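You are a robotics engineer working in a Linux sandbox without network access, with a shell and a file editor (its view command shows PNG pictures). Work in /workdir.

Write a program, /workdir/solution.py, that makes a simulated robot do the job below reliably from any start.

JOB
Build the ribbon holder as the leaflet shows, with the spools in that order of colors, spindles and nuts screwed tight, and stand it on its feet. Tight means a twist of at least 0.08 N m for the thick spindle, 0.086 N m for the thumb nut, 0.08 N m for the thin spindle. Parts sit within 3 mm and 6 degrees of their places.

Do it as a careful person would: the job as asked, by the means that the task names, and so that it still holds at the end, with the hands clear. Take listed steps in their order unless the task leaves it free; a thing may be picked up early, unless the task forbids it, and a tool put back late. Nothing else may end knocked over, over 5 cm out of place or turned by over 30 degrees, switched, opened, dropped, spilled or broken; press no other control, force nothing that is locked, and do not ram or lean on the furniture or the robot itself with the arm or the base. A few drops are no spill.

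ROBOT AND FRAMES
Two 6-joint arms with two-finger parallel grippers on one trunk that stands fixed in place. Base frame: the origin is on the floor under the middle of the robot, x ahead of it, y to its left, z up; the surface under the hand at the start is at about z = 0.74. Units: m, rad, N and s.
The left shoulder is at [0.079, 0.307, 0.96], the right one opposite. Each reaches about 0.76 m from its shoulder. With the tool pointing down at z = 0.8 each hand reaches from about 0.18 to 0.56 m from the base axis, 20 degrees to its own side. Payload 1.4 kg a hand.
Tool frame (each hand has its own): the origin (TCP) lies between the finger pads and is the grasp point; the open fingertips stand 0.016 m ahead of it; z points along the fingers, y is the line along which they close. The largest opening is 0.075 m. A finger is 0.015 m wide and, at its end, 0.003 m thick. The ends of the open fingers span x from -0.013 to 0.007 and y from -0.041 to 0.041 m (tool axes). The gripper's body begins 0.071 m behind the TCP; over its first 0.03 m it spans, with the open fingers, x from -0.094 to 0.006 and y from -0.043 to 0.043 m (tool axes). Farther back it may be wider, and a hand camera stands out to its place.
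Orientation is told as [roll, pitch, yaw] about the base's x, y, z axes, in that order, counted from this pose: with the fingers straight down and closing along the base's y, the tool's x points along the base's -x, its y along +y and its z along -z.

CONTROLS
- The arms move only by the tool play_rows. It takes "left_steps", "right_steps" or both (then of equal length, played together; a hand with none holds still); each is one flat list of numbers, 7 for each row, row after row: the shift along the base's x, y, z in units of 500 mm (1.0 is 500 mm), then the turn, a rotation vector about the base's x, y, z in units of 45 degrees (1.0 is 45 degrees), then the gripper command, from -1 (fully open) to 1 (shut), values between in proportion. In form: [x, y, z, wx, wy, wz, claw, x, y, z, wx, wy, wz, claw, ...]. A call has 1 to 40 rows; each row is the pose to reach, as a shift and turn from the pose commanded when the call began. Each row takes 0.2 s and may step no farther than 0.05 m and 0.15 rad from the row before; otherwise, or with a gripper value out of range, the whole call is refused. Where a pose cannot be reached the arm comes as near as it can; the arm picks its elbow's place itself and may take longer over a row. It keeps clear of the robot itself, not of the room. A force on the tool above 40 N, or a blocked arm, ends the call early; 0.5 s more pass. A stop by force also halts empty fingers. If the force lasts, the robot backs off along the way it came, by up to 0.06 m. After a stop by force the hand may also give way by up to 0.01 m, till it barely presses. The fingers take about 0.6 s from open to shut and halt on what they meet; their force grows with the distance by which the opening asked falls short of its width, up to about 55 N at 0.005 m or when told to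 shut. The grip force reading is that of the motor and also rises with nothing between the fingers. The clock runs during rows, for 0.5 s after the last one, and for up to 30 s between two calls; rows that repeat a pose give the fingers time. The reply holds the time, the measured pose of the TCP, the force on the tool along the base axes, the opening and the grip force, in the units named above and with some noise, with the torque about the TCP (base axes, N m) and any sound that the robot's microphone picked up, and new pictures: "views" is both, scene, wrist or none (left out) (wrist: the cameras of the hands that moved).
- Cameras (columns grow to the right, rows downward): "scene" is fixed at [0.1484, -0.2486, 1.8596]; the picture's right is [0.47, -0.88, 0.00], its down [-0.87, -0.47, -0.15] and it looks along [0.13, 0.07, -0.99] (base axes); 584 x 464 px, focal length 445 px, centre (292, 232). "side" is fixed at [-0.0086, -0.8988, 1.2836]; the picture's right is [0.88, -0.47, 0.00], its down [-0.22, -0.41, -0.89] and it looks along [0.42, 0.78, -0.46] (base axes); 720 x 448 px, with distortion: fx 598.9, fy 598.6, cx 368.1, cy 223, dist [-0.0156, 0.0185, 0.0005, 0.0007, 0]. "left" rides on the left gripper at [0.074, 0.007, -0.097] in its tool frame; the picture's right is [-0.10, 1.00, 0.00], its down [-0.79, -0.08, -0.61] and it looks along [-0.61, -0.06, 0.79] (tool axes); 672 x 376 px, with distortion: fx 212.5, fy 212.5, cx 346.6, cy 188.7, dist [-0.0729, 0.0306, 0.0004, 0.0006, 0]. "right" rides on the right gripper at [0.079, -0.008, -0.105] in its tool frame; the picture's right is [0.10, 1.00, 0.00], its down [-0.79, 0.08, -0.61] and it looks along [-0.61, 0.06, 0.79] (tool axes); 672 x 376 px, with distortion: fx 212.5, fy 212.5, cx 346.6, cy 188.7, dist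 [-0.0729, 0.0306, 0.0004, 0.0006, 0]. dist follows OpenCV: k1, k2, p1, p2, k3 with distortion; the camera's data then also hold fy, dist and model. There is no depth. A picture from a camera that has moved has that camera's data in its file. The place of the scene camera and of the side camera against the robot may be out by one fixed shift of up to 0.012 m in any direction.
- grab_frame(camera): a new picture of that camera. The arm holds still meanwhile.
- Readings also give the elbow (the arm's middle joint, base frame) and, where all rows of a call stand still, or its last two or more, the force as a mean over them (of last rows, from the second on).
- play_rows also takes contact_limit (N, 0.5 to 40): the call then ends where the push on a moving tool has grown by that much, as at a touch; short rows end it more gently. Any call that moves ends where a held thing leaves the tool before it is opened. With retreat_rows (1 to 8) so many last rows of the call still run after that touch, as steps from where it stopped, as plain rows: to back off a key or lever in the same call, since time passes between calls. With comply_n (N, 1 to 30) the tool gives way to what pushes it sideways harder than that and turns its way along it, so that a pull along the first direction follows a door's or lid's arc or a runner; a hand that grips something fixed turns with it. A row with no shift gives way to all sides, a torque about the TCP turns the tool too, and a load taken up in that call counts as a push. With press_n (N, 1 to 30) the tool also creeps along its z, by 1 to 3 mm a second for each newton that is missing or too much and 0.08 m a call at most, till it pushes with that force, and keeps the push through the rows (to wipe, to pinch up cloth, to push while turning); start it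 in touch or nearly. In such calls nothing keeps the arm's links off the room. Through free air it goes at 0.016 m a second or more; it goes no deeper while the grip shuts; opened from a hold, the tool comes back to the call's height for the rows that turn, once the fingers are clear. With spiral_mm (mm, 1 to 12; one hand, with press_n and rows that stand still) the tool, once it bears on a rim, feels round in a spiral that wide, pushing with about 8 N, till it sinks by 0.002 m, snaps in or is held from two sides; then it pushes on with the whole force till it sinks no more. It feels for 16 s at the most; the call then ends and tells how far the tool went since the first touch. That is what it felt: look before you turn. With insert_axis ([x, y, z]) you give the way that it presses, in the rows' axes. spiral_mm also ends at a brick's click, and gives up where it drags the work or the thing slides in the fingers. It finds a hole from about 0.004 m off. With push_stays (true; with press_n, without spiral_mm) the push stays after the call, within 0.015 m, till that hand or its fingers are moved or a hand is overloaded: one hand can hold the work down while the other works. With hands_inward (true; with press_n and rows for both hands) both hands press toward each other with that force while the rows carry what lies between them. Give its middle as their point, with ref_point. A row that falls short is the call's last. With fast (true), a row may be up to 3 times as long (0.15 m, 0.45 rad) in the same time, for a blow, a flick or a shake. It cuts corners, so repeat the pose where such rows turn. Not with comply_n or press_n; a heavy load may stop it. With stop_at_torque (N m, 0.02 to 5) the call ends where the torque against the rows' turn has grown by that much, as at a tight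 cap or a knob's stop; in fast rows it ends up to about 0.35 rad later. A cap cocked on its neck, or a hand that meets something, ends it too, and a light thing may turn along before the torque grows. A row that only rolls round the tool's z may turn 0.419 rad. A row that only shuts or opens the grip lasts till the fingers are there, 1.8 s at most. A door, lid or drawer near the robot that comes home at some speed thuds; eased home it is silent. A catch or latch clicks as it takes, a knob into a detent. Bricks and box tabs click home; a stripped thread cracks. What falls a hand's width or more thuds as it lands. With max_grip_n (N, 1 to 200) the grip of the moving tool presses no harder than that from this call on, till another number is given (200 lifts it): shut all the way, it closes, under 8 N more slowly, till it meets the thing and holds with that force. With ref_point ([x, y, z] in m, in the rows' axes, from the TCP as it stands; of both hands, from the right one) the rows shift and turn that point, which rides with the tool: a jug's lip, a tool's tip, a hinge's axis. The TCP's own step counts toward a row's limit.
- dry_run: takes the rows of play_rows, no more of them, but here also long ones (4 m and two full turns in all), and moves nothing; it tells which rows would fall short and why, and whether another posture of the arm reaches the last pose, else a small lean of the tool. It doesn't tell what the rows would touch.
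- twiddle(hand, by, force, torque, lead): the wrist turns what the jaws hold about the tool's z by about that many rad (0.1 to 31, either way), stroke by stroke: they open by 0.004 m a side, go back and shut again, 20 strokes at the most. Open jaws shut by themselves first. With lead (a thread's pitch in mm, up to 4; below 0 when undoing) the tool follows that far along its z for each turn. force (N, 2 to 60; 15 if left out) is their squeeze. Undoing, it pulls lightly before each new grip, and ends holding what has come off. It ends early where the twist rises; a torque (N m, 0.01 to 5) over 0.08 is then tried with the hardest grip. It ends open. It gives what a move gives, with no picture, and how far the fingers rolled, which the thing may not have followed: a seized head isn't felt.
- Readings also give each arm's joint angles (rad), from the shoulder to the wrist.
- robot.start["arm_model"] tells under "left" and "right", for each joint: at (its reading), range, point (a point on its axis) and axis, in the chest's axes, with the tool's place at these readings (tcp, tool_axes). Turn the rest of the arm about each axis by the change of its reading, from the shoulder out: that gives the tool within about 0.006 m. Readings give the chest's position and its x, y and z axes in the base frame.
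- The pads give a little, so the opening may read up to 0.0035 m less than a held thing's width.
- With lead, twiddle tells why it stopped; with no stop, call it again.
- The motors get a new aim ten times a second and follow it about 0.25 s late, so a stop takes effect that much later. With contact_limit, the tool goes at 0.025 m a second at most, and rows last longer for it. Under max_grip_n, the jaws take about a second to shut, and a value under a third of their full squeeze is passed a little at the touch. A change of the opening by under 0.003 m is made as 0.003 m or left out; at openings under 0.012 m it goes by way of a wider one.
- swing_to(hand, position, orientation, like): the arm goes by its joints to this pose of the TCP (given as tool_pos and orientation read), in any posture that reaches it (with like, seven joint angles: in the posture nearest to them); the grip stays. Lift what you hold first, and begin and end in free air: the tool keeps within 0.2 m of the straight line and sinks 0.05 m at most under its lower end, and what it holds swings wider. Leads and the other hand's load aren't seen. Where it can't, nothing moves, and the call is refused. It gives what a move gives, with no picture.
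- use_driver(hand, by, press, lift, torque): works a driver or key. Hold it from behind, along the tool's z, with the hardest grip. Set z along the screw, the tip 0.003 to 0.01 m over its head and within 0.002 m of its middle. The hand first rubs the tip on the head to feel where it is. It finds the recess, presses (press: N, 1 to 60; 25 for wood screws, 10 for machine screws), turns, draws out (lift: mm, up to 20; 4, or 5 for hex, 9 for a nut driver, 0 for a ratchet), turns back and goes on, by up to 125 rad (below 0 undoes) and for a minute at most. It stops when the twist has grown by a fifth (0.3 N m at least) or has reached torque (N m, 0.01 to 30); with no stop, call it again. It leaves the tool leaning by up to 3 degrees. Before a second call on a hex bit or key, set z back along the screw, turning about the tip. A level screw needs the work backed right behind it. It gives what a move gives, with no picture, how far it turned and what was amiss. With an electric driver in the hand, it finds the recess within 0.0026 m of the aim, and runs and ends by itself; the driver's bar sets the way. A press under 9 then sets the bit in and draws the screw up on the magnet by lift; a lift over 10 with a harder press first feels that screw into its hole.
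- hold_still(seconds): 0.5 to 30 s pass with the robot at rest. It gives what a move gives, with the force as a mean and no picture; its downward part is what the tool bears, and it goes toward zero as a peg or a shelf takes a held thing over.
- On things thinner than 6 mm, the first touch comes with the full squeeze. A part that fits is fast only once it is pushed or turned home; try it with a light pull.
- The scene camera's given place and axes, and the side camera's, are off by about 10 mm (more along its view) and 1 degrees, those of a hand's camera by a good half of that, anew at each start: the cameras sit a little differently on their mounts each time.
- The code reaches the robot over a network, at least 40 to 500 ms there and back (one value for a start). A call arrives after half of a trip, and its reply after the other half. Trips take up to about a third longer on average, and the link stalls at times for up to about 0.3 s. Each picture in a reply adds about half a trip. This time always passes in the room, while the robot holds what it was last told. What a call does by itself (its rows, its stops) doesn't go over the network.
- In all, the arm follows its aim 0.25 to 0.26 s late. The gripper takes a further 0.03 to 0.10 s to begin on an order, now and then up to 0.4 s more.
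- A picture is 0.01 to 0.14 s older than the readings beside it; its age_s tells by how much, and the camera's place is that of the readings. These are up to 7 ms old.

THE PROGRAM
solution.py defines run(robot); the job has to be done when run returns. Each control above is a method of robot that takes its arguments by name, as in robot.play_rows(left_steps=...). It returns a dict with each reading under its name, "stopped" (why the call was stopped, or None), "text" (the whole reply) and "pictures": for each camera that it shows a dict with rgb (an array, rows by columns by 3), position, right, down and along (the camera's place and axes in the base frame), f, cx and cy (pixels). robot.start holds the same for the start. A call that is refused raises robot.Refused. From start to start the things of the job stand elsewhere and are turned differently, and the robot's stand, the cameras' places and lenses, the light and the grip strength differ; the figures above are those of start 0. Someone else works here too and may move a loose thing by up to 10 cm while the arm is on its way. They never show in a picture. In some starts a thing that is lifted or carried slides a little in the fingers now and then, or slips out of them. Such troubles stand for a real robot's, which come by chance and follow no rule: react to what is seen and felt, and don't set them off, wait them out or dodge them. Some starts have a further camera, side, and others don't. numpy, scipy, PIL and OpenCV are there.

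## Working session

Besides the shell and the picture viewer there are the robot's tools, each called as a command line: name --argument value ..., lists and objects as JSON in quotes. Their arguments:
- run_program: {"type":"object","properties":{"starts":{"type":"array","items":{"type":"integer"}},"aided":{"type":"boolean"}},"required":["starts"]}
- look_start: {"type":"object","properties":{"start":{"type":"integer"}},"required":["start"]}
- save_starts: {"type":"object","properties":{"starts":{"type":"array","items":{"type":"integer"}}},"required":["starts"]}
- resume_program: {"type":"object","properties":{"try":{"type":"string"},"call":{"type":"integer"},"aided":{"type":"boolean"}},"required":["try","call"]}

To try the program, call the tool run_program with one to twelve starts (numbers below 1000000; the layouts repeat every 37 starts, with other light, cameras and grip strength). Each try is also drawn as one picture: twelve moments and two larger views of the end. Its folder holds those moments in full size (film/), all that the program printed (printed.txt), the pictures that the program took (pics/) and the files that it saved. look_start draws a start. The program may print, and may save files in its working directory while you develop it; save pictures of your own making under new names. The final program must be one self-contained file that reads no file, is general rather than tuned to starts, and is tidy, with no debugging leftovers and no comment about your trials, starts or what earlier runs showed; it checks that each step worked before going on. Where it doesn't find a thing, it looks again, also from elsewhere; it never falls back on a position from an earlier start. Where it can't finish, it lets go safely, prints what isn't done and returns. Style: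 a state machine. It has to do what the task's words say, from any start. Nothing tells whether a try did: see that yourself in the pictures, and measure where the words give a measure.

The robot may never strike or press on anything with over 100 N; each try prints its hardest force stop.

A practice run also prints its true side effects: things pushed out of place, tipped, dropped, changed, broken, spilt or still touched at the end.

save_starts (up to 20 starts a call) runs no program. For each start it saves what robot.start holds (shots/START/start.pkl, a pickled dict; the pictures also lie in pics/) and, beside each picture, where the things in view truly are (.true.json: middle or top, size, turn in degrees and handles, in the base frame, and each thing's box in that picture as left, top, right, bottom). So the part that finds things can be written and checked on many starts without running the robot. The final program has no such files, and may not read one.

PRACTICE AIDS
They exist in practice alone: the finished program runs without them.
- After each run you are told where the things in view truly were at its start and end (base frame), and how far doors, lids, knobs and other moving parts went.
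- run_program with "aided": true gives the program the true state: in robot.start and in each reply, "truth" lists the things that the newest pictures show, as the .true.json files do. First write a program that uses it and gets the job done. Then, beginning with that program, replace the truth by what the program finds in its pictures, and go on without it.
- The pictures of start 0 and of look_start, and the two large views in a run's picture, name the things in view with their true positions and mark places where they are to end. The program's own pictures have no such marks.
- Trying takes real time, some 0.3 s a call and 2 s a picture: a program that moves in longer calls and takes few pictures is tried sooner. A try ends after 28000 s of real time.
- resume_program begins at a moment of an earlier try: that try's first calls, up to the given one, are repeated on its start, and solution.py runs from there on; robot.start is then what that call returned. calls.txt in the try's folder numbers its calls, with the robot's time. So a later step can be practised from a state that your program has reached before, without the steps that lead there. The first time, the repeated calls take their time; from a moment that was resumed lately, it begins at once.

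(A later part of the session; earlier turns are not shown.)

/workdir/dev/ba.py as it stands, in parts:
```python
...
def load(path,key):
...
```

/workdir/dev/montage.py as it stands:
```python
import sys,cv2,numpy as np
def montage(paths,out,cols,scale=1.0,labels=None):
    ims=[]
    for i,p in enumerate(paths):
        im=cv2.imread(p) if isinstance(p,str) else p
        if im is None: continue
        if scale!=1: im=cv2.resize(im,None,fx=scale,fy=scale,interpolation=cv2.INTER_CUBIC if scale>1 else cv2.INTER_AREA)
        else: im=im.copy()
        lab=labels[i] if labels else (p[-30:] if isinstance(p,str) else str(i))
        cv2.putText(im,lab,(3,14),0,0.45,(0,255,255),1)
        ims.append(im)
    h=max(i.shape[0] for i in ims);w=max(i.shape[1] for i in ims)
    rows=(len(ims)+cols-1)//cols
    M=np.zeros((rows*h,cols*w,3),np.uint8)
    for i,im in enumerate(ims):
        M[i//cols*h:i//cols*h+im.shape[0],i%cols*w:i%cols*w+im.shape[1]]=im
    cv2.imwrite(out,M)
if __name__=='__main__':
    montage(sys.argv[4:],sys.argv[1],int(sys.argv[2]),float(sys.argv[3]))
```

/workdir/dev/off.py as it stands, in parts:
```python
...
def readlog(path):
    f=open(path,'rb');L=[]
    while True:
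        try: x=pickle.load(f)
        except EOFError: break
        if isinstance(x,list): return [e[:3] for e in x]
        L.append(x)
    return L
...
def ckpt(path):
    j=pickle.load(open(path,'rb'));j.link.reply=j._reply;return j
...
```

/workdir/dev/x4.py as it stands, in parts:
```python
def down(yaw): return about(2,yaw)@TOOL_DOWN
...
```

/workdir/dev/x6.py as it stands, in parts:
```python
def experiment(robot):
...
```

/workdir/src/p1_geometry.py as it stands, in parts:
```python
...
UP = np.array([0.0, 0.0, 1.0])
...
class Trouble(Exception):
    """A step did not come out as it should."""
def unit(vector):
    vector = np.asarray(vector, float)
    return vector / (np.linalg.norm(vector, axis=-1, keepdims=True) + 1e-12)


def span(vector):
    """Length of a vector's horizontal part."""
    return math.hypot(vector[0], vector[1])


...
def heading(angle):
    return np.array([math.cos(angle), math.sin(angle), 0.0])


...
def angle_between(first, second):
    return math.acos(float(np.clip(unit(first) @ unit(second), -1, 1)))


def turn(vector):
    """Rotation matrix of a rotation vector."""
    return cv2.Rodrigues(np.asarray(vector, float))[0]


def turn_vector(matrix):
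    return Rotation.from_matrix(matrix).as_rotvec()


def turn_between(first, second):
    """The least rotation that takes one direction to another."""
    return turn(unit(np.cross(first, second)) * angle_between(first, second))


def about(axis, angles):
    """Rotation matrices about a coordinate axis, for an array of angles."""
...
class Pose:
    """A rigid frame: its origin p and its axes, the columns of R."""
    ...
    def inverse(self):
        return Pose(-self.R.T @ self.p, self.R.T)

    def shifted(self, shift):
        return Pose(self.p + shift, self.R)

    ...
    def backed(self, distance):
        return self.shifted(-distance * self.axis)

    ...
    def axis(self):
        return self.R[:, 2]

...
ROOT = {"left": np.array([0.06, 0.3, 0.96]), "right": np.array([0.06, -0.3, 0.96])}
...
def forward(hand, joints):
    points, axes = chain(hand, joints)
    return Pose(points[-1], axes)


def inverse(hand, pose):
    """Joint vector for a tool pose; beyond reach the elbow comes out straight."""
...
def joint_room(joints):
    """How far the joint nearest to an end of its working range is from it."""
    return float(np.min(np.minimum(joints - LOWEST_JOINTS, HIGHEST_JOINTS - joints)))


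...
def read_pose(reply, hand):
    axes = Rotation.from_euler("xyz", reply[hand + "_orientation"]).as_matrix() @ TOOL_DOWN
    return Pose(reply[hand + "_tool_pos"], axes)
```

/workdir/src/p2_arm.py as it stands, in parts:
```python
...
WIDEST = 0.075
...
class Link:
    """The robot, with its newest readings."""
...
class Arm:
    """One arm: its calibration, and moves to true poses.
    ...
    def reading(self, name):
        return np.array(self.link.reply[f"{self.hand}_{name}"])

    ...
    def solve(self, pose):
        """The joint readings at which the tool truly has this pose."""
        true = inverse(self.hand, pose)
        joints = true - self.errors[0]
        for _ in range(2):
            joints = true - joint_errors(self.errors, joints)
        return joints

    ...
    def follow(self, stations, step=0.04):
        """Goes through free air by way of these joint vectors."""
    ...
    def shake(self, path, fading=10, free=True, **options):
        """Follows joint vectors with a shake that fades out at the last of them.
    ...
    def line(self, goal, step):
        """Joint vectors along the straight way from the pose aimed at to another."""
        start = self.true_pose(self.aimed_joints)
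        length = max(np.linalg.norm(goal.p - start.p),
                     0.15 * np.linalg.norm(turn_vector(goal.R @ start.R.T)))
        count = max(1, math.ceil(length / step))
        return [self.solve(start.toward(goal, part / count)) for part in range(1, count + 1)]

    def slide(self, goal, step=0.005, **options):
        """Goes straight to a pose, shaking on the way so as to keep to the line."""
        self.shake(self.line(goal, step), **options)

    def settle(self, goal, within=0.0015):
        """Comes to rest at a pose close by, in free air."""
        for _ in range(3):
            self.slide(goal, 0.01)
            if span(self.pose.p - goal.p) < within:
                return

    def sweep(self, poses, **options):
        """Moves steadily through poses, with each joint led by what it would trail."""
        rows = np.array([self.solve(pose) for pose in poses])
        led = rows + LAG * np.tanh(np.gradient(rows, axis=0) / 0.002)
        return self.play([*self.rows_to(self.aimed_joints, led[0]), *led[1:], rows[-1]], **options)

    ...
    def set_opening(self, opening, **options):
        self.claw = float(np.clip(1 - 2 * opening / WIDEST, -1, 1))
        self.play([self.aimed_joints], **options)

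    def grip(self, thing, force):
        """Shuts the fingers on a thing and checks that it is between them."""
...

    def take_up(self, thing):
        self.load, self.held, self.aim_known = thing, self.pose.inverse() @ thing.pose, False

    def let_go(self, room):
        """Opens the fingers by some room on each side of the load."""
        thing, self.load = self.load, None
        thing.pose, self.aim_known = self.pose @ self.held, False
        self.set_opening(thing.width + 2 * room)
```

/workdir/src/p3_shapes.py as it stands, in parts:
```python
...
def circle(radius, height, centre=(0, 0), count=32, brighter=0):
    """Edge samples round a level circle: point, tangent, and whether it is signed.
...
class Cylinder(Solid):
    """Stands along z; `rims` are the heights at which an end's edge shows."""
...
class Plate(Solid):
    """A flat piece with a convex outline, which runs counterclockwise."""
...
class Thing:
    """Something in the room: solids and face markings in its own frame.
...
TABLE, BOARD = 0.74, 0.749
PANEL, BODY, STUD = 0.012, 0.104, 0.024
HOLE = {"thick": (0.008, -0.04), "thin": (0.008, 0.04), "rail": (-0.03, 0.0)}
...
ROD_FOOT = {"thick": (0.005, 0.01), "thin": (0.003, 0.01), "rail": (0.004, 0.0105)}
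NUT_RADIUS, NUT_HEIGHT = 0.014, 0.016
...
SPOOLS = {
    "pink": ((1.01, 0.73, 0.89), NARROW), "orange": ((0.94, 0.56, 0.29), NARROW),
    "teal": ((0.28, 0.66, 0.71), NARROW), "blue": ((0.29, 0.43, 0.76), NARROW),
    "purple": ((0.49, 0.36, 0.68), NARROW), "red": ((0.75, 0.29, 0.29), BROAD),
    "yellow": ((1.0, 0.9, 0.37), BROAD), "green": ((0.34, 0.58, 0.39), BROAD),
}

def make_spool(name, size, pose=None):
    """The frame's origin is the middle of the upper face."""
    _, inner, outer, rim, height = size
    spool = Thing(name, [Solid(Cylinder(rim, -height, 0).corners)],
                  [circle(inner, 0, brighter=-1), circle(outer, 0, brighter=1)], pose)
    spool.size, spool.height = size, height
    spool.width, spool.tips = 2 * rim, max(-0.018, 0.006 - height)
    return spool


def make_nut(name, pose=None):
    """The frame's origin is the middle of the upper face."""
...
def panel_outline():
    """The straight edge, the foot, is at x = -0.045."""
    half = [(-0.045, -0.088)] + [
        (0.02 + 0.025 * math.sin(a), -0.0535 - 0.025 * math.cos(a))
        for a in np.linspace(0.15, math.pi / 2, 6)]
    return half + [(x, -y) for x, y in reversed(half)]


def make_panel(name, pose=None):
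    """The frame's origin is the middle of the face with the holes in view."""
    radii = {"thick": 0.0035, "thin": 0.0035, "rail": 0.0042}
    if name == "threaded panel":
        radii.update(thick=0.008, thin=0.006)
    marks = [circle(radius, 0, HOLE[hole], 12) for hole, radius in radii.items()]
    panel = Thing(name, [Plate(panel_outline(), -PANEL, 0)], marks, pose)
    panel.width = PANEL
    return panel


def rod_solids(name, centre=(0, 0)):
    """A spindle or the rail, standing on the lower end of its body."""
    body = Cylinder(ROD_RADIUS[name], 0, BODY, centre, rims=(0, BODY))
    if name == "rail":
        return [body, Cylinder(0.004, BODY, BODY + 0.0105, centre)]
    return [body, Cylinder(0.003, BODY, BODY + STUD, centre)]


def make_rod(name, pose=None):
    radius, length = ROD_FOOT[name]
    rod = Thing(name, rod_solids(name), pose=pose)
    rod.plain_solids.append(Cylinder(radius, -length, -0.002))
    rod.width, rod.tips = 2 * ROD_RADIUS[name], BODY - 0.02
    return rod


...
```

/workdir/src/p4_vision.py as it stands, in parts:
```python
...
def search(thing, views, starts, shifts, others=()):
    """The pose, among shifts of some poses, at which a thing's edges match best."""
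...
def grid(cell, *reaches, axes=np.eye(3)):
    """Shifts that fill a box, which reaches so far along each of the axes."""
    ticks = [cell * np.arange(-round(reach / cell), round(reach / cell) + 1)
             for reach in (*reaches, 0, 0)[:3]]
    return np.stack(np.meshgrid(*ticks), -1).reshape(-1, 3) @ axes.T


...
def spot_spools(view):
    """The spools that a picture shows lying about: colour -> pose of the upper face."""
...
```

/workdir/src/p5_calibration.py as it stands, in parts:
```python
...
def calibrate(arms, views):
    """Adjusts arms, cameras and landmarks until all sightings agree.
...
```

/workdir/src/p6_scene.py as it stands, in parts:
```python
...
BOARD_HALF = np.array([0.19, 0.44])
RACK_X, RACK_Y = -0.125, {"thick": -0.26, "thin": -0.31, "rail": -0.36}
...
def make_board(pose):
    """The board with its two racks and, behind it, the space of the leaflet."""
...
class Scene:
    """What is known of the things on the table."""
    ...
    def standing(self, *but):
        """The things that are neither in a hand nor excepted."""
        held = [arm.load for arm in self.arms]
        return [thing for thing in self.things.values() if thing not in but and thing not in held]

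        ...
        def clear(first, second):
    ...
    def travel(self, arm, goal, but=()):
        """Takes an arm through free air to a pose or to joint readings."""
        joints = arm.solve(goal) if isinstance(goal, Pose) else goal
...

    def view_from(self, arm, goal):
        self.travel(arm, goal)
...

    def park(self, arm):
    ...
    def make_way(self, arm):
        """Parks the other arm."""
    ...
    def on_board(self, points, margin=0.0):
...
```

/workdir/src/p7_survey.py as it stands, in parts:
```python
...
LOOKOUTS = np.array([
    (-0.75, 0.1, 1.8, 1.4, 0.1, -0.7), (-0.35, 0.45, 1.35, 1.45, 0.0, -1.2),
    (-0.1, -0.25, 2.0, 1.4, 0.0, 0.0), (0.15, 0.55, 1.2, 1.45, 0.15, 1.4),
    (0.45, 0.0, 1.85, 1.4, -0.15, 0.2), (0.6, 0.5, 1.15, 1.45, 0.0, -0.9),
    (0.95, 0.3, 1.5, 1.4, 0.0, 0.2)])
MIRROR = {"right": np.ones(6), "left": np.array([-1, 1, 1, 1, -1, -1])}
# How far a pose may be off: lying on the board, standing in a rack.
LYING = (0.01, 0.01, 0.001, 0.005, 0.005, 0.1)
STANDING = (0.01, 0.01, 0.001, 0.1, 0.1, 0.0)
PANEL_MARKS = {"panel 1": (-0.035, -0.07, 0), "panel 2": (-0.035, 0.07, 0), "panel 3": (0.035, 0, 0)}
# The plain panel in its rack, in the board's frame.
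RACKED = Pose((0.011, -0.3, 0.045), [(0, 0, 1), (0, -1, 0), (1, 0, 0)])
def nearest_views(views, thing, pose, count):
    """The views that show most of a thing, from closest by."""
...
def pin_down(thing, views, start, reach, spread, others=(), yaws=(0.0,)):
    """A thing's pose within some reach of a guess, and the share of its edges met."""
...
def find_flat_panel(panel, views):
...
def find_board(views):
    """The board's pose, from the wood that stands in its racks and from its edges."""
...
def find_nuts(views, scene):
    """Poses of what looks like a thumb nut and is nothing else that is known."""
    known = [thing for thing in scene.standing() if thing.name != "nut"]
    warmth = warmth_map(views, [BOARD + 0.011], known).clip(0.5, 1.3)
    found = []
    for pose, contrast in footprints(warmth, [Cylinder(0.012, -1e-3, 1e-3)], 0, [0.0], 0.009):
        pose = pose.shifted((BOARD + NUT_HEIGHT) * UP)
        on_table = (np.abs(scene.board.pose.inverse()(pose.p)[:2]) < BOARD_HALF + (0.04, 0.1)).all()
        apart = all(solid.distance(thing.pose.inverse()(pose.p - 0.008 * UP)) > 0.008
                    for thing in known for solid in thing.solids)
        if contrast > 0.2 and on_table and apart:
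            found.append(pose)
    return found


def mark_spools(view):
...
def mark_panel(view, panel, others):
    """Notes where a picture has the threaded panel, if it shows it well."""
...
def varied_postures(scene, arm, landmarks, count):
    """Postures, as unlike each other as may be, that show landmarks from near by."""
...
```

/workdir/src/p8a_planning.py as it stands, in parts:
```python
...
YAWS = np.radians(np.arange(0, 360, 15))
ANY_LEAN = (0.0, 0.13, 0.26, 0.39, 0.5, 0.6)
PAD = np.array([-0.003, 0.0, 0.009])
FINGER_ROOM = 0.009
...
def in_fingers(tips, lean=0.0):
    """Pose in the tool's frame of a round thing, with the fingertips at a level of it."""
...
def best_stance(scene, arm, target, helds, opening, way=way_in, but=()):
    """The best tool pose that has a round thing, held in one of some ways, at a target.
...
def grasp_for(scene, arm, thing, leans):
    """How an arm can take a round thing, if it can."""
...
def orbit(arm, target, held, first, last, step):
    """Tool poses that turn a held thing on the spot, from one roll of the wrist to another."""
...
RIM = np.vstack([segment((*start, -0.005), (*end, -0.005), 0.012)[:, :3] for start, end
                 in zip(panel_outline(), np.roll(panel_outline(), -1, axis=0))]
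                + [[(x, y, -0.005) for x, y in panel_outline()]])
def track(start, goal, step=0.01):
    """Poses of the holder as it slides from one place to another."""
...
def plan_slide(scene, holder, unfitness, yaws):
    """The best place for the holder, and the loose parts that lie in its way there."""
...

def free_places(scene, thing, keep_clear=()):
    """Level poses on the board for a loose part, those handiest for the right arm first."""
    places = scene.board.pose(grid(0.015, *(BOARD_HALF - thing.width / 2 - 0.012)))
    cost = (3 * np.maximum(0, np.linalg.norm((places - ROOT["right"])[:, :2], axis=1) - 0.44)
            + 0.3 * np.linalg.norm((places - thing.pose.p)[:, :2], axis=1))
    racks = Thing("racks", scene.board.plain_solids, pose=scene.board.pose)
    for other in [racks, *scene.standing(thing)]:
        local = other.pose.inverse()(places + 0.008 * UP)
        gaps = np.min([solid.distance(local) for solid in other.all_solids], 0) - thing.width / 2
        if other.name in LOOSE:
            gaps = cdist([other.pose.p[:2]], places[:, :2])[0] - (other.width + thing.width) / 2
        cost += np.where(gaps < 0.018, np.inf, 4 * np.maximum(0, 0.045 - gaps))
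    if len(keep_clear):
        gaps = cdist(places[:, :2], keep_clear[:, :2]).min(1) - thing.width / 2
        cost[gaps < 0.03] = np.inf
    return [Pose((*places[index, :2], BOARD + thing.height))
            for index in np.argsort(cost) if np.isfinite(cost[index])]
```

```bash
cd /workdir/src; python3 - <<'E'
def sub(f,a,b,n=1):
    s=open(f).read(); assert a in s,(f,a); open(f,'w').write(s.replace(a,b,n))
sub('p3_shapes.py','''

def make_spool(''','''NUTS = ("nut 1", "nut 2")
LOOSE = (*SPOOLS, *NUTS)


def make_spool(''')
sub('p3_shapes.py','''    marks = [circle(radius, 0, HOLE[hole], 12) for hole, radius in radii.items()]
''','''    marks = [circle(radius, z, HOLE[hole], 12) for hole, radius in radii.items() for z in (0, -PANEL)]
''')
sub('p7_survey.py','''if thing.name != "nut"]''','''if thing.name not in NUTS]''')
sub('p8a_planning.py','''def free_places(scene, thing, keep_clear=()):
    """Level poses on the board for a loose part, those handiest for the right arm first."""
    places = scene.board.pose(grid(0.015, *(BOARD_HALF - thing.width / 2 - 0.012)))
    cost = (3 * np.maximum(0, np.linalg.norm((places - ROOT["right"])[:, :2], axis=1) - 0.44)
            + 0.3 * np.linalg.norm((places - thing.pose.p)[:, :2], axis=1))
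''','''def free_places(scene, arm, keep_clear=()):
    """Level poses on the board for an arm's load, those handiest for the right arm first."""
    thing = arm.load
    places = scene.board.pose(grid(0.015, *(BOARD_HALF - thing.width / 2 - 0.012)))
    cost = 0.3 * cdist([thing.pose.p[:2]], places[:, :2])[0]
    for hand, reach in (("right", 0.44), (arm.hand, 0.46 + 0.16 * span(arm.held.axis))):
        cost += 3 * np.maximum(0, cdist([ROOT[hand][:2]], places[:, :2])[0] - reach)
''')
s=open('p9_job.py').read()
open('/tmp/old_job.py','w').write(s)
E
cat > p8b_eyes.py <<'E'

# ---------------------------------------------------------------------------
# Keeping track of things
# ---------------------------------------------------------------------------

HOLDER = "threaded panel"
SWAYS = [turn((x, y, 0)) for x, y in itertools.product(np.radians(np.arange(-12, 13, 4)), repeat=2)]


def resting(scene, thing, place, axes):
    """The pose in which a thing with some axes rests on what is under a place."""
    corners = np.vstack([solid.corners for solid in thing.solids]) @ axes.T
    floor = BOARD if scene.on_board(place) else TABLE
    return Pose((*(place - corners.mean(0))[:2], floor - corners[:, 2].min()), axes)


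def middle_of(thing):
    return thing.pose(np.vstack([solid.corners for solid in thing.solids]).mean(0))


class Eyes:
    """Finds things again and measures them, with the hands' cameras."""

    def __init__(self, scene):
        self.scene = scene

    def note_spools(self, view):
        """Takes over the loose spools that a picture shows near by, or moved."""
        found = spot_spools(view)
        for spool in self.scene.standing():
            if spool.name in found:
                pose = found[spool.name]
                distance = np.linalg.norm(pose.p - view.camera.p)
                if angle_between(pose.axis, UP) < 0.1:
                    pose = Pose(pose.p)
                if distance < 0.28 or span(pose.p - spool.pose.p) > 0.01 + 0.05 * distance:
                    spool.pose = pose
        return found

    def fit_nut(self, nut, view, place):
        others = self.scene.standing(nut)
        best = (None, 0.0)
        for tilt in (0.0, 0.73, math.pi / 2):
            for yaw in YAWS[::2] if tilt else (0.0,):
                start = resting(self.scene, nut, place, about(2, yaw) @ about(1, tilt))
                sway = 0.15 if tilt or not self.scene.on_board(place, 0.012) else 0.01
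                fitted = pin_down(nut, [view], start, 0.012, (0.01, 0.01, 0.003, sway, sway, sway), others)
                best = max(best, fitted, key=lambda pair: pair[1])
            if best[1] > 0.75:
                break
        return best

    def guesses(self, thing, view):
        """Yields fits of a thing to a picture, first where it was and then farther off."""
        others = self.scene.standing(thing)
        if thing.name in NUTS:
            yield self.fit_nut(thing, view, middle_of(thing))
            places = [pose.p for pose in find_nuts([view], self.scene)
                      if all(span(pose.p - other.pose.p) > 0.02 for other in others)]
            for place in sorted(places, key=lambda place: span(place - thing.pose.p))[:3]:
                yield self.fit_nut(thing, view, place)
        elif thing.name in RACK_Y:
            yield pin_down(thing, [view], thing.pose, 0.012, STANDING, others)
            starts = [Pose(thing.pose.p, sway) for sway in SWAYS]
            pose, _ = search(thing, [view], starts, grid(0.002, 0.012, 0.012), others)
            yield pin_down(thing, [view], pose, 0.003, STANDING, others)
        elif thing.name == HOLDER:
            start = Pose(thing.pose.p, about(2, thing.pose.yaw))
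            for reach, yaws in ((0.015, (-4, 0, 4)), (0.045, range(-30, 31, 5)), (0.12, range(-45, 46, 5))):
                pose, _ = search(thing, [view], [start.turned(about(2, math.radians(yaw))) for yaw in yaws],
                                 grid(0.0025, reach, reach), others)
                yield pin_down(thing, [view], pose, 0.003, LYING_NEAR, others)
        else:
            for reach in (0.015, 0.05):
                yield pin_down(thing, [view], thing.pose, reach, IN_SLOT, others)

    def locate(self, thing, view):
        """Takes a thing's pose from a picture; tells whether the picture shows it."""
        if thing.name in SPOOLS:
            return thing.name in self.note_spools(view)
        for pose, met in self.guesses(thing, view):
            if met > 0.55:
                thing.pose = pose
                return True
        return False

    def viewpoint(self, arm, thing):
        """A stance from which an arm's camera has a good view of a thing."""
        top = max(thing.pose(solid.corners)[:, 2].max() for solid in thing.solids)
        place = Pose((*middle_of(thing)[:2], max(top + 0.03, BOARD + 0.09)))
        helds = [in_fingers(0.0, lean).shifted((0.03 - 0.05 * lean, 0, 0)) for lean in ANY_LEAN]
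        return best_stance(self.scene, arm, place, helds, WIDEST, lambda pose: [pose])

    def look_from(self, arm, goal):
        self.scene.make_way(arm)
        if not arm.load and arm.opening < WIDEST - 0.005:
            arm.set_opening(WIDEST)
        return self.scene.view_from(arm, goal)

    def find(self, thing):
        """Looks at a thing; where it isn't there, looks for it from all around."""
        arms = [arm for arm in self.scene.arms[::-1] if not arm.load]
        for arm in arms:
            stance = self.viewpoint(arm, thing)
            if stance and self.locate(thing, self.look_from(arm, stance.pose)):
                return
        lookouts = [(arm, joints) for arm in arms for joints in LOOKOUTS * MIRROR[arm.hand]]
        lookouts.sort(key=lambda out: span(forward(out[0].hand, out[1]).p - thing.pose.p))
        for arm, joints in lookouts:
            if self.locate(thing, self.look_from(arm, joints)):
                return
        raise Trouble(f"the {thing.name} is not to be seen")

    def gauge(self, arm, view):
        """Measures where an arm's load truly sits in its fingers."""
        thing, tool = arm.load, arm.pose
        others = self.scene.standing()
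        starts = [tool @ arm.held.turned(about(1, angle), PAD) for angle in np.arange(-0.3, 0.31, 0.05)]
        shifts = grid(0.001, 0.009, 0.002, 0.009, axes=tool.R)
        start, _ = search(thing, [view], starts, shifts, others)
        best = (None, 0.0, 0)
        for guess in (tool @ arm.held, start):
            fitted = fit(thing, [view], guess, IN_HAND, others, tool.R)
            best = fitted if fitted[1] > best[1] + 0.03 else best
        if best[1] < 0.5:
            raise Trouble(f"the {thing.name} is not to be seen in the fingers")
        arm.held = tool.inverse() @ best[0]

    def height_over(self, thing, seat, view, reach):
        """How far above its seat a picture shows a thing, or None if not within some reach."""
        others = self.scene.standing(thing)
        shifts = np.arange(-0.002, reach, 0.001)[:, None] * seat.axis
        pose, _ = search(thing, [view], [seat], shifts, others)
        pose, met, _ = fit(thing, [view], pose, (0.0007, 0.0007, 0.003, 0.02, 0.02, 0.01), others)
        return float((pose.p - seat.p) @ seat.axis) if met > 0.5 else None
E
python3 - <<'E'
def sub(f,a,b,n=1):
    s=open(f).read(); assert a in s,(f,a); open(f,'w').write(s.replace(a,b,n))
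sub('/workdir/src/p7_survey.py','''# How far a pose may be off: lying on the board, standing in a rack.
LYING = (0.01, 0.01, 0.001, 0.005, 0.005, 0.1)
STANDING = (0.01, 0.01, 0.001, 0.1, 0.1, 0.0)
''','''# How far a pose may be off, in three shifts and three turns.
LYING = (0.01, 0.01, 0.001, 0.005, 0.005, 0.1)
LYING_NEAR = (0.01, 0.01, 0.002, 0.01, 0.01, 0.1)
STANDING = (0.01, 0.01, 0.001, 0.1, 0.1, 0.0)
IN_SLOT = (0.01, 0.01, 0.002, 0.01, 0.05, 0.05)
IN_HAND = (0.004, 0.002, 0.004, 0.02, 0.08, 0.02)
''')
E
cat > p8c_hands.py <<'E'

# ---------------------------------------------------------------------------
# Handling things
# ---------------------------------------------------------------------------

LIGHT_GRIP, FIRM_GRIP = 25, 55
ROLL = 1.9


def ring(centre, radius, count=8):
    """Poses once round a small level circle, and back to its middle."""
    angles = np.arange(count + 1) * 2 * math.pi / count
    return [centre.shifted(radius * heading(angle)) for angle in angles] + [centre]


class Hands:
    """The skills of which the steps of the job are made."""

    def __init__(self, scene, eyes):
        self.scene, self.eyes = scene, eyes
        self.left, self.right = scene.arms

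    @property
    def holder(self):
        return self.scene.things[HOLDER]

    def withdraw(self, arm, distance=0.045, direction=None):
        """Draws a hand straight back, or along a direction, as far as it can reach."""
        pose = arm.pose
        direction = -pose.axis if direction is None else direction
        rows = [arm.solve(pose.shifted(part * direction))
                for part in np.linspace(0, distance, 2 + int(distance / 0.012))[1:]]
        arm.shake([row for row in rows if joint_room(row) > -0.05] or rows[:1], fading=3)

    def pick(self, arm, thing, leans):
        """Takes up a round thing, after a last look at it from just above."""
        self.scene.make_way(arm)
        seen = False
        for _ in range(5):
            grasp = grasp_for(self.scene, arm, thing, leans)
            if grasp is None:
                raise Trouble(f"the {arm.hand} hand can't get at the {thing.name}")
            above = grasp.pose.backed(0.055)
            if seen and span(above.p - arm.pose.p) < 0.015 and angle_between(
                    above.R[:, 1], arm.pose.R[:, 1]) < 0.3:
                break
            arm.set_opening(thing.width + 2 * FINGER_ROOM)
            seen = self.eyes.locate(thing, self.scene.view_from(arm, above))
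            if not seen:
                self.eyes.find(thing)
                self.scene.make_way(arm)
        else:
            raise Trouble(f"the {thing.name} is not where it seemed to be")
        arm.shake(arm.line(above, 0.01)[:-1] + [arm.solve(grasp.pose.backed(distance))
                                                for distance in np.linspace(0.055, 0, 8)])
        if np.linalg.norm(arm.pose.p - grasp.pose.p) > 0.0025:
            arm.slide(grasp.pose)
        arm.grip(thing, LIGHT_GRIP if thing.name in SPOOLS else FIRM_GRIP)
        miss = arm.pose.inverse()(grasp.pose.p)
        arm.take_up(thing, grasp.held.shifted(miss * (1, 0, 1)))
        self.withdraw(arm, 0.03)

    def put_aside(self, arm, keep_clear=()):
        """Sets an arm's load down level, at a free place on the board."""
        thing = arm.load
        opening = min(WIDEST, thing.width + 2 * FINGER_ROOM)
        for place in free_places(self.scene, arm, keep_clear)[:150]:
            stance = best_stance(self.scene, arm, place.shifted(0.001 * UP), [arm.held], opening, but=[thing])
            if stance:
                self.scene.travel(arm, stance.pose.backed(0.035))
                arm.slide(stance.pose, 0.007, fading=6, free=False)
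                arm.let_go(FINGER_ROOM)
                thing.pose = Pose((*thing.pose.p[:2], place.p[2]))
                self.withdraw(arm)
                return
        raise Trouble(f"there is no free place for the {thing.name}")

    def relocate(self, thing, keep_clear=()):
        """Moves a loose part to where it is out of the way and handy for the right arm."""
        for arm in (self.right, self.left):
            if grasp_for(self.scene, arm, thing, ANY_LEAN):
                self.pick(arm, thing, ANY_LEAN)
                self.put_aside(arm, keep_clear)
                return
        raise Trouble(f"neither hand can get at the {thing.name}")

    def fetch(self, thing, leans):
        """Takes a round part into the right hand, by way of a nearer place if need be."""
        for _ in range(2):
            if thing.name in LOOSE and not grasp_for(self.scene, self.right, thing, leans):
                self.relocate(thing)
        self.pick(self.right, thing, leans)

    def arrange(self, unfitness, yaws=(0.0,)):
        """Brings the holder to a place on the board that suits the next step."""
        seen = False
        for _ in range(10):
            goal, in_way = plan_slide(self.scene, self.holder, unfitness, yaws)
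            if goal is None:
                return
            if not seen:
                self.eyes.find(self.holder)
                seen = True
            elif in_way:
                swept = np.vstack([pose(RIM) for pose in track(self.holder.pose, goal, 0.02)])
                for thing in in_way:
                    self.relocate(thing, swept)
                seen = False
            else:
                self.scene.make_way(self.right)
                (self.lead if self.holder.stud_free else self.drag)(goal)
                self.eyes.find(self.holder)
        raise Trouble("the holder won't go to its place")

    def slide_stance(self, helds, spot, goal, opening):
        """The best stance at a spot of the holder that stays in reach all the way to a goal."""
        here = self.holder.pose
        moves = [pose @ here.inverse() for pose in track(here, goal, 0.05)]

        def way(pose):
            return [move @ pose for move in moves] + [pose.backed(0.03), moves[-1] @ pose.backed(0.03)]

        return best_stance(self.scene, self.right, here @ Pose(spot), helds, opening, way, [self.holder])

    def drag(self, goal):
        """Slides the holder along with two fingertips pressed on its upper panel."""
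        arm, here = self.right, self.holder.pose
        top = max(solid.high for solid in self.holder.solids if isinstance(solid, Plate))
        opening = 0.02 if top else 0.05
        stance = self.slide_stance([in_fingers(0.003, lean) for lean in ANY_LEAN],
                                   (-0.003, 0, top), goal, opening)
        if stance is None:
            raise Trouble("the holder is out of reach")
        self.scene.travel(arm, stance.pose.backed(0.04))
        arm.set_opening(opening)
        arm.slide(stance.pose.shifted(0.003 * UP), 0.008, fading=5)
        pressing = stance.pose.shifted(-0.021 * UP)
        arm.slide(pressing, 0.006, fading=2, free=False)
        poses = [pose @ here.inverse() @ pressing for pose in track(here, goal)]
        stopped = arm.sweep(poses)
        self.holder.pose = here.shifted((arm.pose.p - stance.pose.p) * (1, 1, 0))
        arm.slide(arm.pose.shifted(0.004 * UP), 0.008, fading=2, free=False)
        self.withdraw(arm, 0.035)
        if stopped:
            raise Trouble(f"the holder didn't slide: {stopped}")

    def lead(self, goal):
        """Slides and turns the holder by the stud of a spindle."""
        arm, here = self.right, self.holder.pose
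        stances = [self.slide_stance([in_fingers(0.003, lean) for lean in ANY_LEAN[:4]],
                                     (*HOLE[name], BODY), goal, 0.03) for name in self.holder.stud_free]
        if not any(stances):
            raise Trouble("the holder is out of reach")
        stance = min(filter(None, stances), key=lambda stance: stance.cost)
        self.scene.travel(arm, stance.pose.backed(0.035))
        arm.set_opening(0.03)
        arm.settle(stance.pose)
        arm.grip(STUD_GRIP, FIRM_GRIP)
        held = arm.pose.inverse() @ here
        raised = stance.pose.shifted(0.007 * UP)
        poses = [pose @ here.inverse() @ raised for pose in track(here, goal)]
        stopped = arm.sweep(poses)
        arm.slide(poses[-1].shifted(-0.007 * UP), fading=6, free=False)
        moved = arm.pose @ held
        self.holder.pose = Pose((*moved.p[:2], here.p[2]), about(2, moved.yaw))
        arm.set_opening(0.03)
        self.withdraw(arm, 0.035)
        if stopped:
            raise Trouble(f"the holder didn't slide: {stopped}")

    def line_up(self, seat, plan, rise, aside=0.0):
        """Brings the right hand's load to some height over its seat on the holder.

        `plan` picks a tool pose for the seat's pose. Returns that pose, as
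        corrected by a look at the load and the holder.
        """
        arm = self.right
        for _ in range(3):
            before = self.holder.pose
            pose = plan(before @ seat)
            placed = before.inverse() @ pose @ arm.held
            view = self.scene.view_from(arm, pose.shifted(
                rise * UP - aside * unit(pose.R[:, 0] * (1, 1, 0))))
            self.eyes.gauge(arm, view)
            if not self.eyes.locate(self.holder, view):
                self.eyes.find(self.holder)
                self.scene.make_way(arm)
                continue
            goal = self.holder.pose @ placed @ arm.held.inverse()
            if span(goal.p - pose.p) < 0.015 and np.linalg.norm(turn_vector(goal.R @ pose.R.T)) < 0.1:
                arm.settle(goal.shifted(rise * self.holder.pose.axis))
                return goal
        raise Trouble(f"the {arm.load.name} can't be lined up with its place")

    def feel_in(self, touch, depth):
        """Lowers the load past the pose at which it would bear on a rim, feeling round for the hole."""
        arm, up = self.right, self.holder.pose.axis
        goal = touch.shifted(-depth * up)
        arm.slide(goal, 0.004, fading=6, free=False)
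        for radius in (0.0015, 0.003, 0.0045, None):
            if (touch.p - arm.pose.p) @ up > 0.005:
                return
            if radius:
                arm.shake([arm.solve(pose) for pose in ring(goal, radius, 10)], fading=3, free=False)
        raise Trouble(f"the {arm.load.name} didn't go into its place")

    def stroke(self, seat, press, torque=None):
        """Turns what the right hand grips clockwise, as far as the wrist goes, pressing down.

        Returns how far it got, and whether the twist stopped it.
        """
        arm = self.right
        first = arm.joints[5]
        poses = orbit(arm, seat.shifted(-press * seat.axis), arm.held, first, ROLL, 0.13)
        stopped = arm.sweep(poses, **({"stop_at_torque": torque} if torque else {}))
        return arm.joints[5] - first, bool(stopped)

    def wind_back(self, seat):
        """Takes the open right hand back round a part, for the next stroke."""
        arm = self.right
        if arm.sweep(orbit(arm, seat, arm.held, arm.joints[5], -ROLL, 0.3), fast=True):
            raise Trouble("the hand met something as it turned back")
E
cat > p9_job.py <<'E'

# ---------------------------------------------------------------------------
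# The job
# ---------------------------------------------------------------------------

STACKS = {"thin": ("pink", "orange", "teal", "blue", "purple"), "thick": ("red", "yellow", "green")}
ORDER = ("thick", "thin", "rail", *STACKS["thin"], *STACKS["thick"], "plain panel", *NUTS)
# Where each part ends, in the frame of the threaded panel.
SEATS = {name: Pose((*HOLE[name], 0)) for name in HOLE}
SEATS.update({name: Pose((*HOLE[spindle], count * SPOOLS[name][1][4]))
              for spindle, names in STACKS.items() for count, name in enumerate(names, 1)})
SEATS["plain panel"] = Pose((0, 0, BODY + PANEL))
SEATS.update({name: Pose((*HOLE[spindle], BODY + PANEL + NUT_HEIGHT))
              for name, spindle in zip(NUTS, STACKS)})
# The length of thread that each screwed part has to go down.
THREADS = {"thick": 0.01, "thin": 0.01, **dict.fromkeys(NUTS, STUD - PANEL)}
# The tool's pose on a panel that it grips by its rounded edge.
SIDE_GRIP = Pose((0.036, -0.003, -PANEL / 2), [(0, 0, -1), (-1, 0, 0), (0, 1, 0)])
STUD_GRIP = Thing("stud", [])
STUD_GRIP.width = 0.006


class Job:
    """The state machine. Each state does a step, checks it and names the next."""

    def __init__(self, robot):
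        self.link = Link(robot)
        self.left, self.right = self.arms = [Arm(self.link, hand) for hand in ("left", "right")]
        self.scene = Scene(self.arms)
        self.eyes = Eyes(self.scene)
        self.hands = Hands(self.scene, self.eyes)
        self.things = self.scene.things
        self.views = []
        self.to_do = list(ORDER)
        self.state = "survey"

    @property
    def holder(self):
        return self.things[HOLDER]

    @property
    def part(self):
        return self.things[self.to_do[0]]

    @property
    def seat(self):
        return self.holder.pose @ SEATS[self.part.name]

    def take_views(self, arm, postures):
        for joints in postures:
            self.views.append(self.scene.view_from(arm, joints))
            mark_spools(self.views[-1])
        self.scene.park(arm)

    def take_stock(self):
        """Calibrates the arms and lists the things that the pictures so far show."""
        poses, _ = calibrate(self.arms, self.views)
        panel = make_panel(HOLDER)
        panel.pose = find_flat_panel(panel, self.views)
        if panel.pose is None:
            raise Trouble("the threaded panel is not to be seen")
        for view in self.views:
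            mark_panel(view, panel, self.scene.standing(self.things.get(panel.name)))
        poses, miss = calibrate(self.arms, self.views)
        near = nearest_views(self.views, panel, panel.pose, 4)
        panel.pose, _ = pin_down(panel, near, panel.pose, 0.02, LYING)
        board = find_board(self.views)
        if board is None:
            raise Trouble("the board and its racks are not to be seen")
        self.scene.board = make_board(board)
        things = [panel, make_panel("plain panel", board @ RACKED)]
        things += [make_rod(name, board @ Pose((RACK_X, y, 0.012))) for name, y in RACK_Y.items()]
        things += [make_spool(name, SPOOLS[name][1], poses[name]) for name in SPOOLS if name in poses]
        self.things.clear()
        self.things.update({thing.name: thing for thing in things})
        for name, pose in zip(NUTS, find_nuts(self.views, self.scene)):
            self.things[name] = make_nut(name, pose)
        return np.array([pose.p for pose in poses.values()]), miss

    def survey(self):
        for arm in self.arms:
            self.scene.park(arm)
            arm.shake([arm.aimed_joints])
        for arm in self.arms:
            self.take_views(arm, LOOKOUTS * MIRROR[arm.hand])
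        landmarks, _ = self.take_stock()
        for arm in self.arms:
            self.take_views(arm, varied_postures(self.scene, arm, landmarks, 9))
        _, self.miss = self.take_stock()
        return "place_holder"

    def unfit_from_above(self, pose):
        """How badly a pose of the holder suits work on its spindles with the hand upright."""
        spindles = pose([(*HOLE[name], 0) for name in STACKS])
        radii = np.linalg.norm((spindles - ROOT["right"])[:, :2], axis=1)
        racked = [thing.pose.p[:2] for thing in self.scene.standing() if thing.name in RACK_Y]
        if radii.max() > 0.448 or (racked and cdist(spindles[:, :2], racked).min() < 0.07):
            return math.inf
        return 6 * max(0.0, radii.max() - 0.38, 0.28 - radii.min())

    def unfit_from_side(self, pose):
        """How badly a pose of the holder suits work with the hand level."""
        tool = pose @ SEATS["plain panel"] @ SIDE_GRIP
        if joint_room(inverse("right", tool)) < 0:
            return math.inf
        room = min(joint_room(self.right.solve(tool.backed(back))) for back in (0, 0.04))
        return 3 * max(0.0, 0.15 - room) if room > 0.04 else math.inf

    def place_holder(self):
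        if not self.to_do:
            self.hands.arrange(self.unfit_from_side)
            return "stand_up"
        if self.part.name == "plain panel":
            self.hands.arrange(self.unfit_from_side, np.radians(np.arange(-130, 31, 8)))
            return "take_panel"
        self.hands.arrange(self.unfit_from_above)
        return "take_part"

    def take_part(self):
        name = self.part.name
        self.hands.fetch(self.part, ANY_LEAN[:3] if name in SPOOLS else (0.0,))
        return "start_thread" if name in THREADS else "slip_on" if name in SPOOLS else "push_in"

    def start_thread(self):
        """Sets a spindle or nut on its thread, turns it once and tries it with a light pull."""
        arm, thread = self.right, THREADS[self.part.name]
        home = self.hands.line_up(
            SEATS[self.part.name], lambda seat: orbit(arm, seat, arm.held, -ROLL, ROLL, 1.0)[0],
            thread + 0.01, 0.035 if self.part.name in NUTS else 0.0)
        up = self.holder.pose.axis
        pressing = home.shifted((thread - 0.006) * up)
        arm.shake(arm.line(pressing, 0.003) + [arm.solve(pose) for pose in ring(pressing, 0.0015)],
                  fading=5, free=False)
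        self.hands.stroke(self.seat.shifted(thread * up), 0.008)
        return "try_thread"

    def try_thread(self):
        arm = self.right
        arm.slide(arm.pose.shifted(0.008 * UP), 0.004, fading=6, free=False, views="wrist")
        return "tighten"

    def tighten(self):
        arm, part, seat = self.right, self.part, self.seat
        arm.load, arm.held = None, in_fingers(part.tips)
        part.pose = seat
        torque = 0.1
        for _ in range(30):
            arm.slide(orbit(arm, seat, arm.held, arm.joints[5], ROLL, 1.0)[0], 0.015, fading=2, free=False)
            arm.set_opening(part.width + 2 * FINGER_ROOM)
            self.hands.wind_back(seat)
            arm.grip(part, FIRM_GRIP)
            turned, stopped = self.hands.stroke(seat, 0.025, torque)
            if stopped and torque > 0.1 and turned < 0.8:
                break
            torque = 0.16 if stopped else 0.1
        else:
            raise Trouble(f"the {part.name} doesn't get tight")
        arm.slide(arm.pose, fading=2, free=False)
        arm.set_opening(part.width + 2 * FINGER_ROOM)
        self.hands.withdraw(arm)
        return "check_part"

    def stance_over(self, seat, rise):
        arm = self.right
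        stance = best_stance(
            self.scene, arm, seat, [arm.held], min(WIDEST, arm.load.width + 0.012),
            lambda pose: [pose.shifted(part * rise * UP) for part in (0, 0.5, 1)], [arm.load])
        if stance is None:
            raise Trouble(f"the hand has no room to put the {arm.load.name} in")
        return stance.pose

    def push_in(self):
        """Puts the rail's dowel into its hole."""
        arm, dowel = self.right, ROD_FOOT["rail"][1]
        home = self.hands.line_up(SEATS["rail"], lambda seat: self.stance_over(seat, 0.045), dowel + 0.01)
        up = self.holder.pose.axis
        self.hands.feel_in(home.shifted(dowel * up), dowel + 0.004)
        arm.slide(home.shifted(-0.02 * up), fading=3, free=False)
        arm.slide(arm.pose, fading=3, free=False)
        arm.let_go(0.006)
        self.hands.withdraw(arm, 0.05, up)
        return "check_part"

    def slip_on(self):
        """Slips a spool over its spindle, down to its place or as far as the hand can follow."""
        arm, spool = self.right, self.part
        x, y, level = SEATS[spool.name].p
        lowest = max(level + 0.001, BODY + STUD - 0.082 - spool.tips)
        rise = BODY + STUD + spool.height + 0.008 - lowest
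        goal = self.hands.line_up(Pose((x, y, lowest)), lambda seat: self.stance_over(seat, rise), rise, 0.04)
        up = self.holder.pose.axis
        self.hands.feel_in(goal.shifted((BODY + spool.height - lowest) * up), 0.012)
        arm.slide(goal, 0.007, fading=4, free=False)
        if (arm.pose.p - goal.p) @ up > 0.008:
            raise Trouble(f"the {spool.name} spool stuck on its spindle")
        arm.let_go(0.006)
        spool.pose = self.seat
        self.hands.withdraw(arm, BODY + STUD - lowest - spool.tips + 0.01, up)
        return "check_part"

    def check_part(self):
        """Sees that the part sits at its place, and counts it to the holder."""
        part = self.things.pop(self.part.name)
        seat = SEATS[part.name]
        stance = self.eyes.viewpoint(self.right, self.holder)
        view = self.eyes.look_from(self.right, stance.pose)
        mount(self.holder, part, seat)
        self.eyes.locate(self.holder, view)
        self.gap = self.eyes.height_over(part, self.holder.pose @ seat, view, 0.015)
        self.to_do.pop(0)
        return "place_holder"


def mount(holder, part, seat):
    if part.name in HOLE:
        holder.solids += rod_solids(part.name, HOLE[part.name])
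        if part.name in STACKS:
            holder.stud_free.append(part.name)
    elif part.name == "plain panel":
        holder.solids.append(Plate(panel_outline(), BODY, BODY + PANEL))
        holder.stud_free.clear()
    else:
        x, y, top = seat.p
        holder.plain_solids.append(Cylinder(part.width / 2 - 0.001, top - part.height, top - 0.002, (x, y)))
E
python3 - <<'E'
def sub(f,a,b,n=1):
    s=open(f).read(); assert a in s,(f,a); open(f,'w').write(s.replace(a,b,n))
sub('/workdir/src/p2_arm.py','''    def take_up(self, thing):
        self.load, self.held, self.aim_known = thing, self.pose.inverse() @ thing.pose, False
''','''    def take_up(self, thing, held):
        self.load, self.held, self.aim_known = thing, held, False
''')
sub('/workdir/src/p3_shapes.py','''    panel.width = PANEL
''','''    panel.width, panel.stud_free = PANEL, []
''')
E
cat > /workdir/dev/harness.py <<'E'

# ---- dev harness ----
import pickle as _pk, time as _time, os as _os, sys as _sys, traceback as _tb, glob as _glob
np.set_printoptions(suppress=True, linewidth=220, precision=4)
class Recorder:
    def __init__(s, robot):
        s._r = robot; s.start = robot.start; s.Refused = robot.Refused; s.n = 0
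        s._f = open('log.pkl', 'wb'); s._dump('start', {}, robot.start); s.last_truth = robot.start.get('truth')
    def _dump(s, name, k, r):
        _pk.dump((name, k, r), s._f); s._f.flush()
    def __getattr__(s, name):
        if name.startswith('_'): raise AttributeError(name)
        def f(**k):
            s.n += 1
            try: r = getattr(s._r, name)(**k)
            except s.Refused as e:
                s._dump(name, k, {'refused': str(e)}); raise
            s._dump(name, k, r); s.last_truth = r.get('truth') or s.last_truth
            e = extra(r)
            if e and _J: log('   [%d] SAYS' % _J[0].callno(), e)
            return r
        return f
_LOGF = []; _J = []
def log(*a):
    if not _LOGF: _LOGF.append(open('notes.txt', 'w'))
    print(*a, file=_LOGF[0], flush=True)
def mm(v): return np.round(np.asarray(v) * 1000, 1)
def deg(v): return np.round(np.degrees(v), 1)
def extra(r):
    keys = ('time_s', 'left', 'right_', 'chest', 'right joints')
    return [l[:200] for l in r['text'].split('\n') if l and not l.startswith(keys) and not any(w in l for w in _DULL)]
_DULL = ('rows played', 'Picture', 'picture')
Job.callno = lambda s: getattr(s, '_base', 0) + s.link.robot.n
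def _key(r): return '%07.1f_%.3f_%.3f' % (r['time_s'], r['right_tool_pos'][0], r['left_tool_pos'][1])
def _P(p): return None if p is None else (p.p, p.R)
def snapshot(job):
    return dict(n=job.callno(), state=job.state, to_do=list(job.to_do), reply={k: v for k, v in job.link.reply.items() if k != 'pictures'},
        board=_P(job.scene.board.pose), things={n: _P(t.pose) for n, t in job.things.items()},
        arms=[dict(errors=a.errors, mount=_P(a.mount), given=_P(a.given_mount), aim=_P(a.aim), known=a.aim_known, claw=a.claw, load=a.load and a.load.name, held=_P(a.held)) for a in job.arms])
def checkpoint(job, tag=''):
    _os.makedirs('ck', exist_ok=True); d = snapshot(job)
    _pk.dump(d, open('ck/%04d_%s_%s.pkl' % (d['n'], job.state, _key(d['reply'])), 'wb'))
    log('=== call', d['n'], 'time', d['reply']['time_s'], 'cpu %.0f' % _time.process_time(), 'NEXT', job.state, job.to_do[:1])
def make_part(n):
    return make_spool(n, SPOOLS[n][1]) if n in SPOOLS else make_nut(n) if n in NUTS else make_rod(n) if n in HOLE else make_panel(n)
class _Stub:
    def __init__(s, r): s.start = dict(r, pictures={h: dict(right=(1,0,0), down=(0,1,0), along=(0,0,1), position=(0,0,0)) for h in ('left', 'right')})
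def rebuild(d):
    Q = lambda x: None if x is None else Pose(*x)
    job = Job(_Stub(d['reply'])); job._base = d['n']; job.state = d['state']; job.to_do = list(d['to_do'])
    job.scene.board = make_board(Q(d['board']))
    for n, p in d['things'].items(): job.things[n] = make_part(n); job.things[n].pose = Q(p)
    for n in ORDER:
        if n not in job.to_do: mount(job.holder, make_part(n), SEATS[n])
    for a, e in zip(job.arms, d['arms']):
        a.errors, a.mount, a.given_mount, a.aim, a.aim_known, a.claw, a.held = e['errors'], Q(e['mount']), Q(e['given']), Q(e['aim']), e['known'], e['claw'], Q(e['held'])
        a.load = job.things[e['load']] if e['load'] else None
    return job
def restore(robot):
    if robot.start.get('time_s') == 0: job = Job(robot)
    else:
        found = sorted(_glob.glob('/workdir/runs/*/ck/*_%s.pkl' % _key(robot.start)))
        job = rebuild(_pk.load(open(found[-1], 'rb'))); job.link.robot = robot; job.link.reply = robot.start
        log('RESUMED', found[-1])
    _J[:] = [job]; return job
def truths(job, names=None):
    out = []
    for t in job.link.robot.last_truth or []:
        if not names or any(n in t['name'] for n in names): out.append('%s %s y%s t%s' % (t['name'][:9], np.round(np.array(t['centre']) * 1000).astype(int), t['yaw'], t.get('tilt')))
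    return ' | '.join(out)
def pstr(p): return '%s yaw %.1f tilt %s' % (mm(p.p), deg(p.yaw), deg(turn_vector(turn_between(UP * np.sign(p.axis[2] + 1e-9), p.axis)))[:2])
def state(job, arm, tag, names=None):
    r = job.link.reply
    log('  [%d]' % job.callno(), tag, 't', r['time_s'], pstr(arm.pose), 'roll', deg(arm.joints[5]), 'aim-p', mm(arm.aim.p - read_pose(r, arm.hand).p), 'open', mm(arm.opening), 'F', arm.reading('wrist_force'), 'Mz', arm.reading('moment')[2])
    if names:
        if 'truth' not in r: job.link.robot.grab_frame(camera=arm.hand)
        log('       ', truths(job, names))
def _after(cls, name, fn):
    old = getattr(cls, name)
    def new(s, *a, **k):
        out = old(s, *a, **k); fn(s, out, *a, **k); return out
    setattr(cls, name, new)
def _tn(n): return ['spool'] if n in SPOOLS else ['nut'] if n in NUTS else [n[:5]]
def _near(job, thing):
    T = [t for t in job.link.robot.last_truth or [] if _tn(thing.name)[0] in t['name']]
    if not T: return ''
    t = min(T, key=lambda t: span(np.array(t['centre']) - thing.pose.p)); return 'TRUE %s y%s t%s' % (np.round(np.array(t['centre']) * 1000).astype(int), t['yaw'], t.get('tilt'))
_MET = []
_fit0 = fit
def fit(*a, **k):
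    out = _fit0(*a, **k); _MET.append('%.2f/%d' % out[1:]); return out
def _met():
    s = ' '.join(_MET[-3:]); _MET.clear(); return s
_after(Eyes, 'locate', lambda s, o, t, v: log('  [%d] locate' % _J[0].callno(), v.arm.hand[0], t.name, o, pstr(t.pose), '' if t.name in SPOOLS else _met(), _near(_J[0], t)))
_after(Eyes, 'gauge', lambda s, o, a, v: log('  [%d] gauge' % _J[0].callno(), a.load.name, mm(a.held.p), 'axis', a.held.axis, _met()))
_after(Eyes, 'height_over', lambda s, o, t, *a: log('  [%d] height' % _J[0].callno(), t.name, None if o is None else mm(o), _met()))
_after(Arm, 'grip', lambda s, o, t, f: state(_J[0], s, 'grip ' + s.hand[0] + ' ' + t.name))
_after(Arm, 'let_go', lambda s, o, r: state(_J[0], s, 'let go'))
_after(Arm, 'settle', lambda s, o, g, *a: log('  [%d] settled' % _J[0].callno(), mm(s.pose.p - g.p), deg(turn_vector(s.pose.R @ g.R.T))))
_after(Hands, 'stroke', lambda s, o, *a: state(_J[0], s.right, 'stroke %.2f %s' % o))
_after(Hands, 'feel_in', lambda s, o, t, d: log('  [%d] felt in' % _J[0].callno(), mm(s.right.pose.p - t.p)))
_after(Hands, 'drag', lambda s, o, g: log('  [%d] dragged to' % _J[0].callno(), pstr(g), 'guess', pstr(s.holder.pose)))
_after(Hands, 'lead', lambda s, o, g: log('  [%d] led to' % _J[0].callno(), pstr(g), 'guess', pstr(s.holder.pose)))
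def drive(job, until=lambda job: False):
    while job.state != 'done' and not until(job):
        if hasattr(job, 'step'): job.step()
        else: job.state = getattr(job, job.state)()
        if job.scene.board: checkpoint(job)
def run(robot):
    try: experiment(Recorder(robot))
    except Exception as e:
        log(_tb.format_exc()); print('EXC', repr(e)[:200])
E
cd /workdir/dev; cat > conv.py <<'E'
from off import *
for run in('011_start0','011_start8'):
    j=ckpt(f'/workdir/runs/{run}/ck/0072_surveyed.pkl');r=j._reply;_P=lambda p:None if p is None else (p.p,p.R)
    d=dict(n=72,state='place_holder',to_do=list(ORDER),reply=r,board=_P(j.scene.board.pose),things={n:_P(t.pose) for n,t in j.things.items()},
      arms=[dict(errors=a.errors, mount=_P(a.mount), given=_P(a.given_mount), aim=_P(a.aim), known=a.aim_known, claw=a.claw, load=None, held=None) for a in j.arms])
    pickle.dump(d,open(f'/workdir/runs/{run}/ck/0072_place_holder_%07.1f_%.3f_%.3f.pkl'%(r['time_s'],r['right_tool_pos'][0],r['left_tool_pos'][1]),'wb'))
L=readlog('/workdir/runs/017_start0/log.pkl');print(L[3][2]['text']);print([e[2]['text'] for e in L if e[0]=='grab_frame'][0][:600])
E
python3 conv.py; ls /workdir/runs/011_start0/ck
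```

```text
time_s: 282.2
left_tool_pos: [0.3256, 0.4426, 1.0594]
left_orientation: [0.005, -0.338, 0.49]
left_wrist_force: [-0.5, 0.2, -1.1]
left_moment: [0.0, -0.03, 0.0]
left_gripper_width: 0.0751
left_grasp_force: 0.1
left_joint angles: [-0.489, 0.01, 0.0, 1.492, 1.3, 1.578, 0.0]
left_elbow: [0.0799, 0.3109, 1.224]
right_tool_pos: [0.4183, -0.2, 0.8619]
right_orientation: [-0.023, 0.037, 2.248]
right_wrist_force: [-1.7, -0.2, 2.0]
right_moment: [-0.02, 0.1, 0.01]
right_gripper_width: 0.0209
right_grasp_force: 16.4
right_joint angles: [0.398, 0.386, 0.0, 1.85, 0.873, 1.599, -1.85]
right_elbow: [0.17, -0.2539, 1.2048]
right joints allow a turn about the tool's z of: [4.014, -0.175]
chest position: [-0.0, -0.0, 0.9598]
chest axes: [[1.0, 0.0, 0.0], [0.0, 1.0, 0.0], [0.0, 0.0, 1.0]]
0072_place_holder_00227.3_0.329_0.443.pkl
0072_surveyed.pklTraceback (most recent call last):
  File "/workdir/dev/conv.py", line 7, in <module>
    L=readlog('/workdir/runs/017_start0/log.pkl');print(L[3][2]['text']);print([e[2]['text'] for e in L if e[0]=='grab_frame'][0][:600])
                                                                               ~~~~~~~~~~~~~~~~~~~~~~~~~~~~~~~~~~~~~~~~~~~~~~~^^^
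IndexError: list index out of range
```

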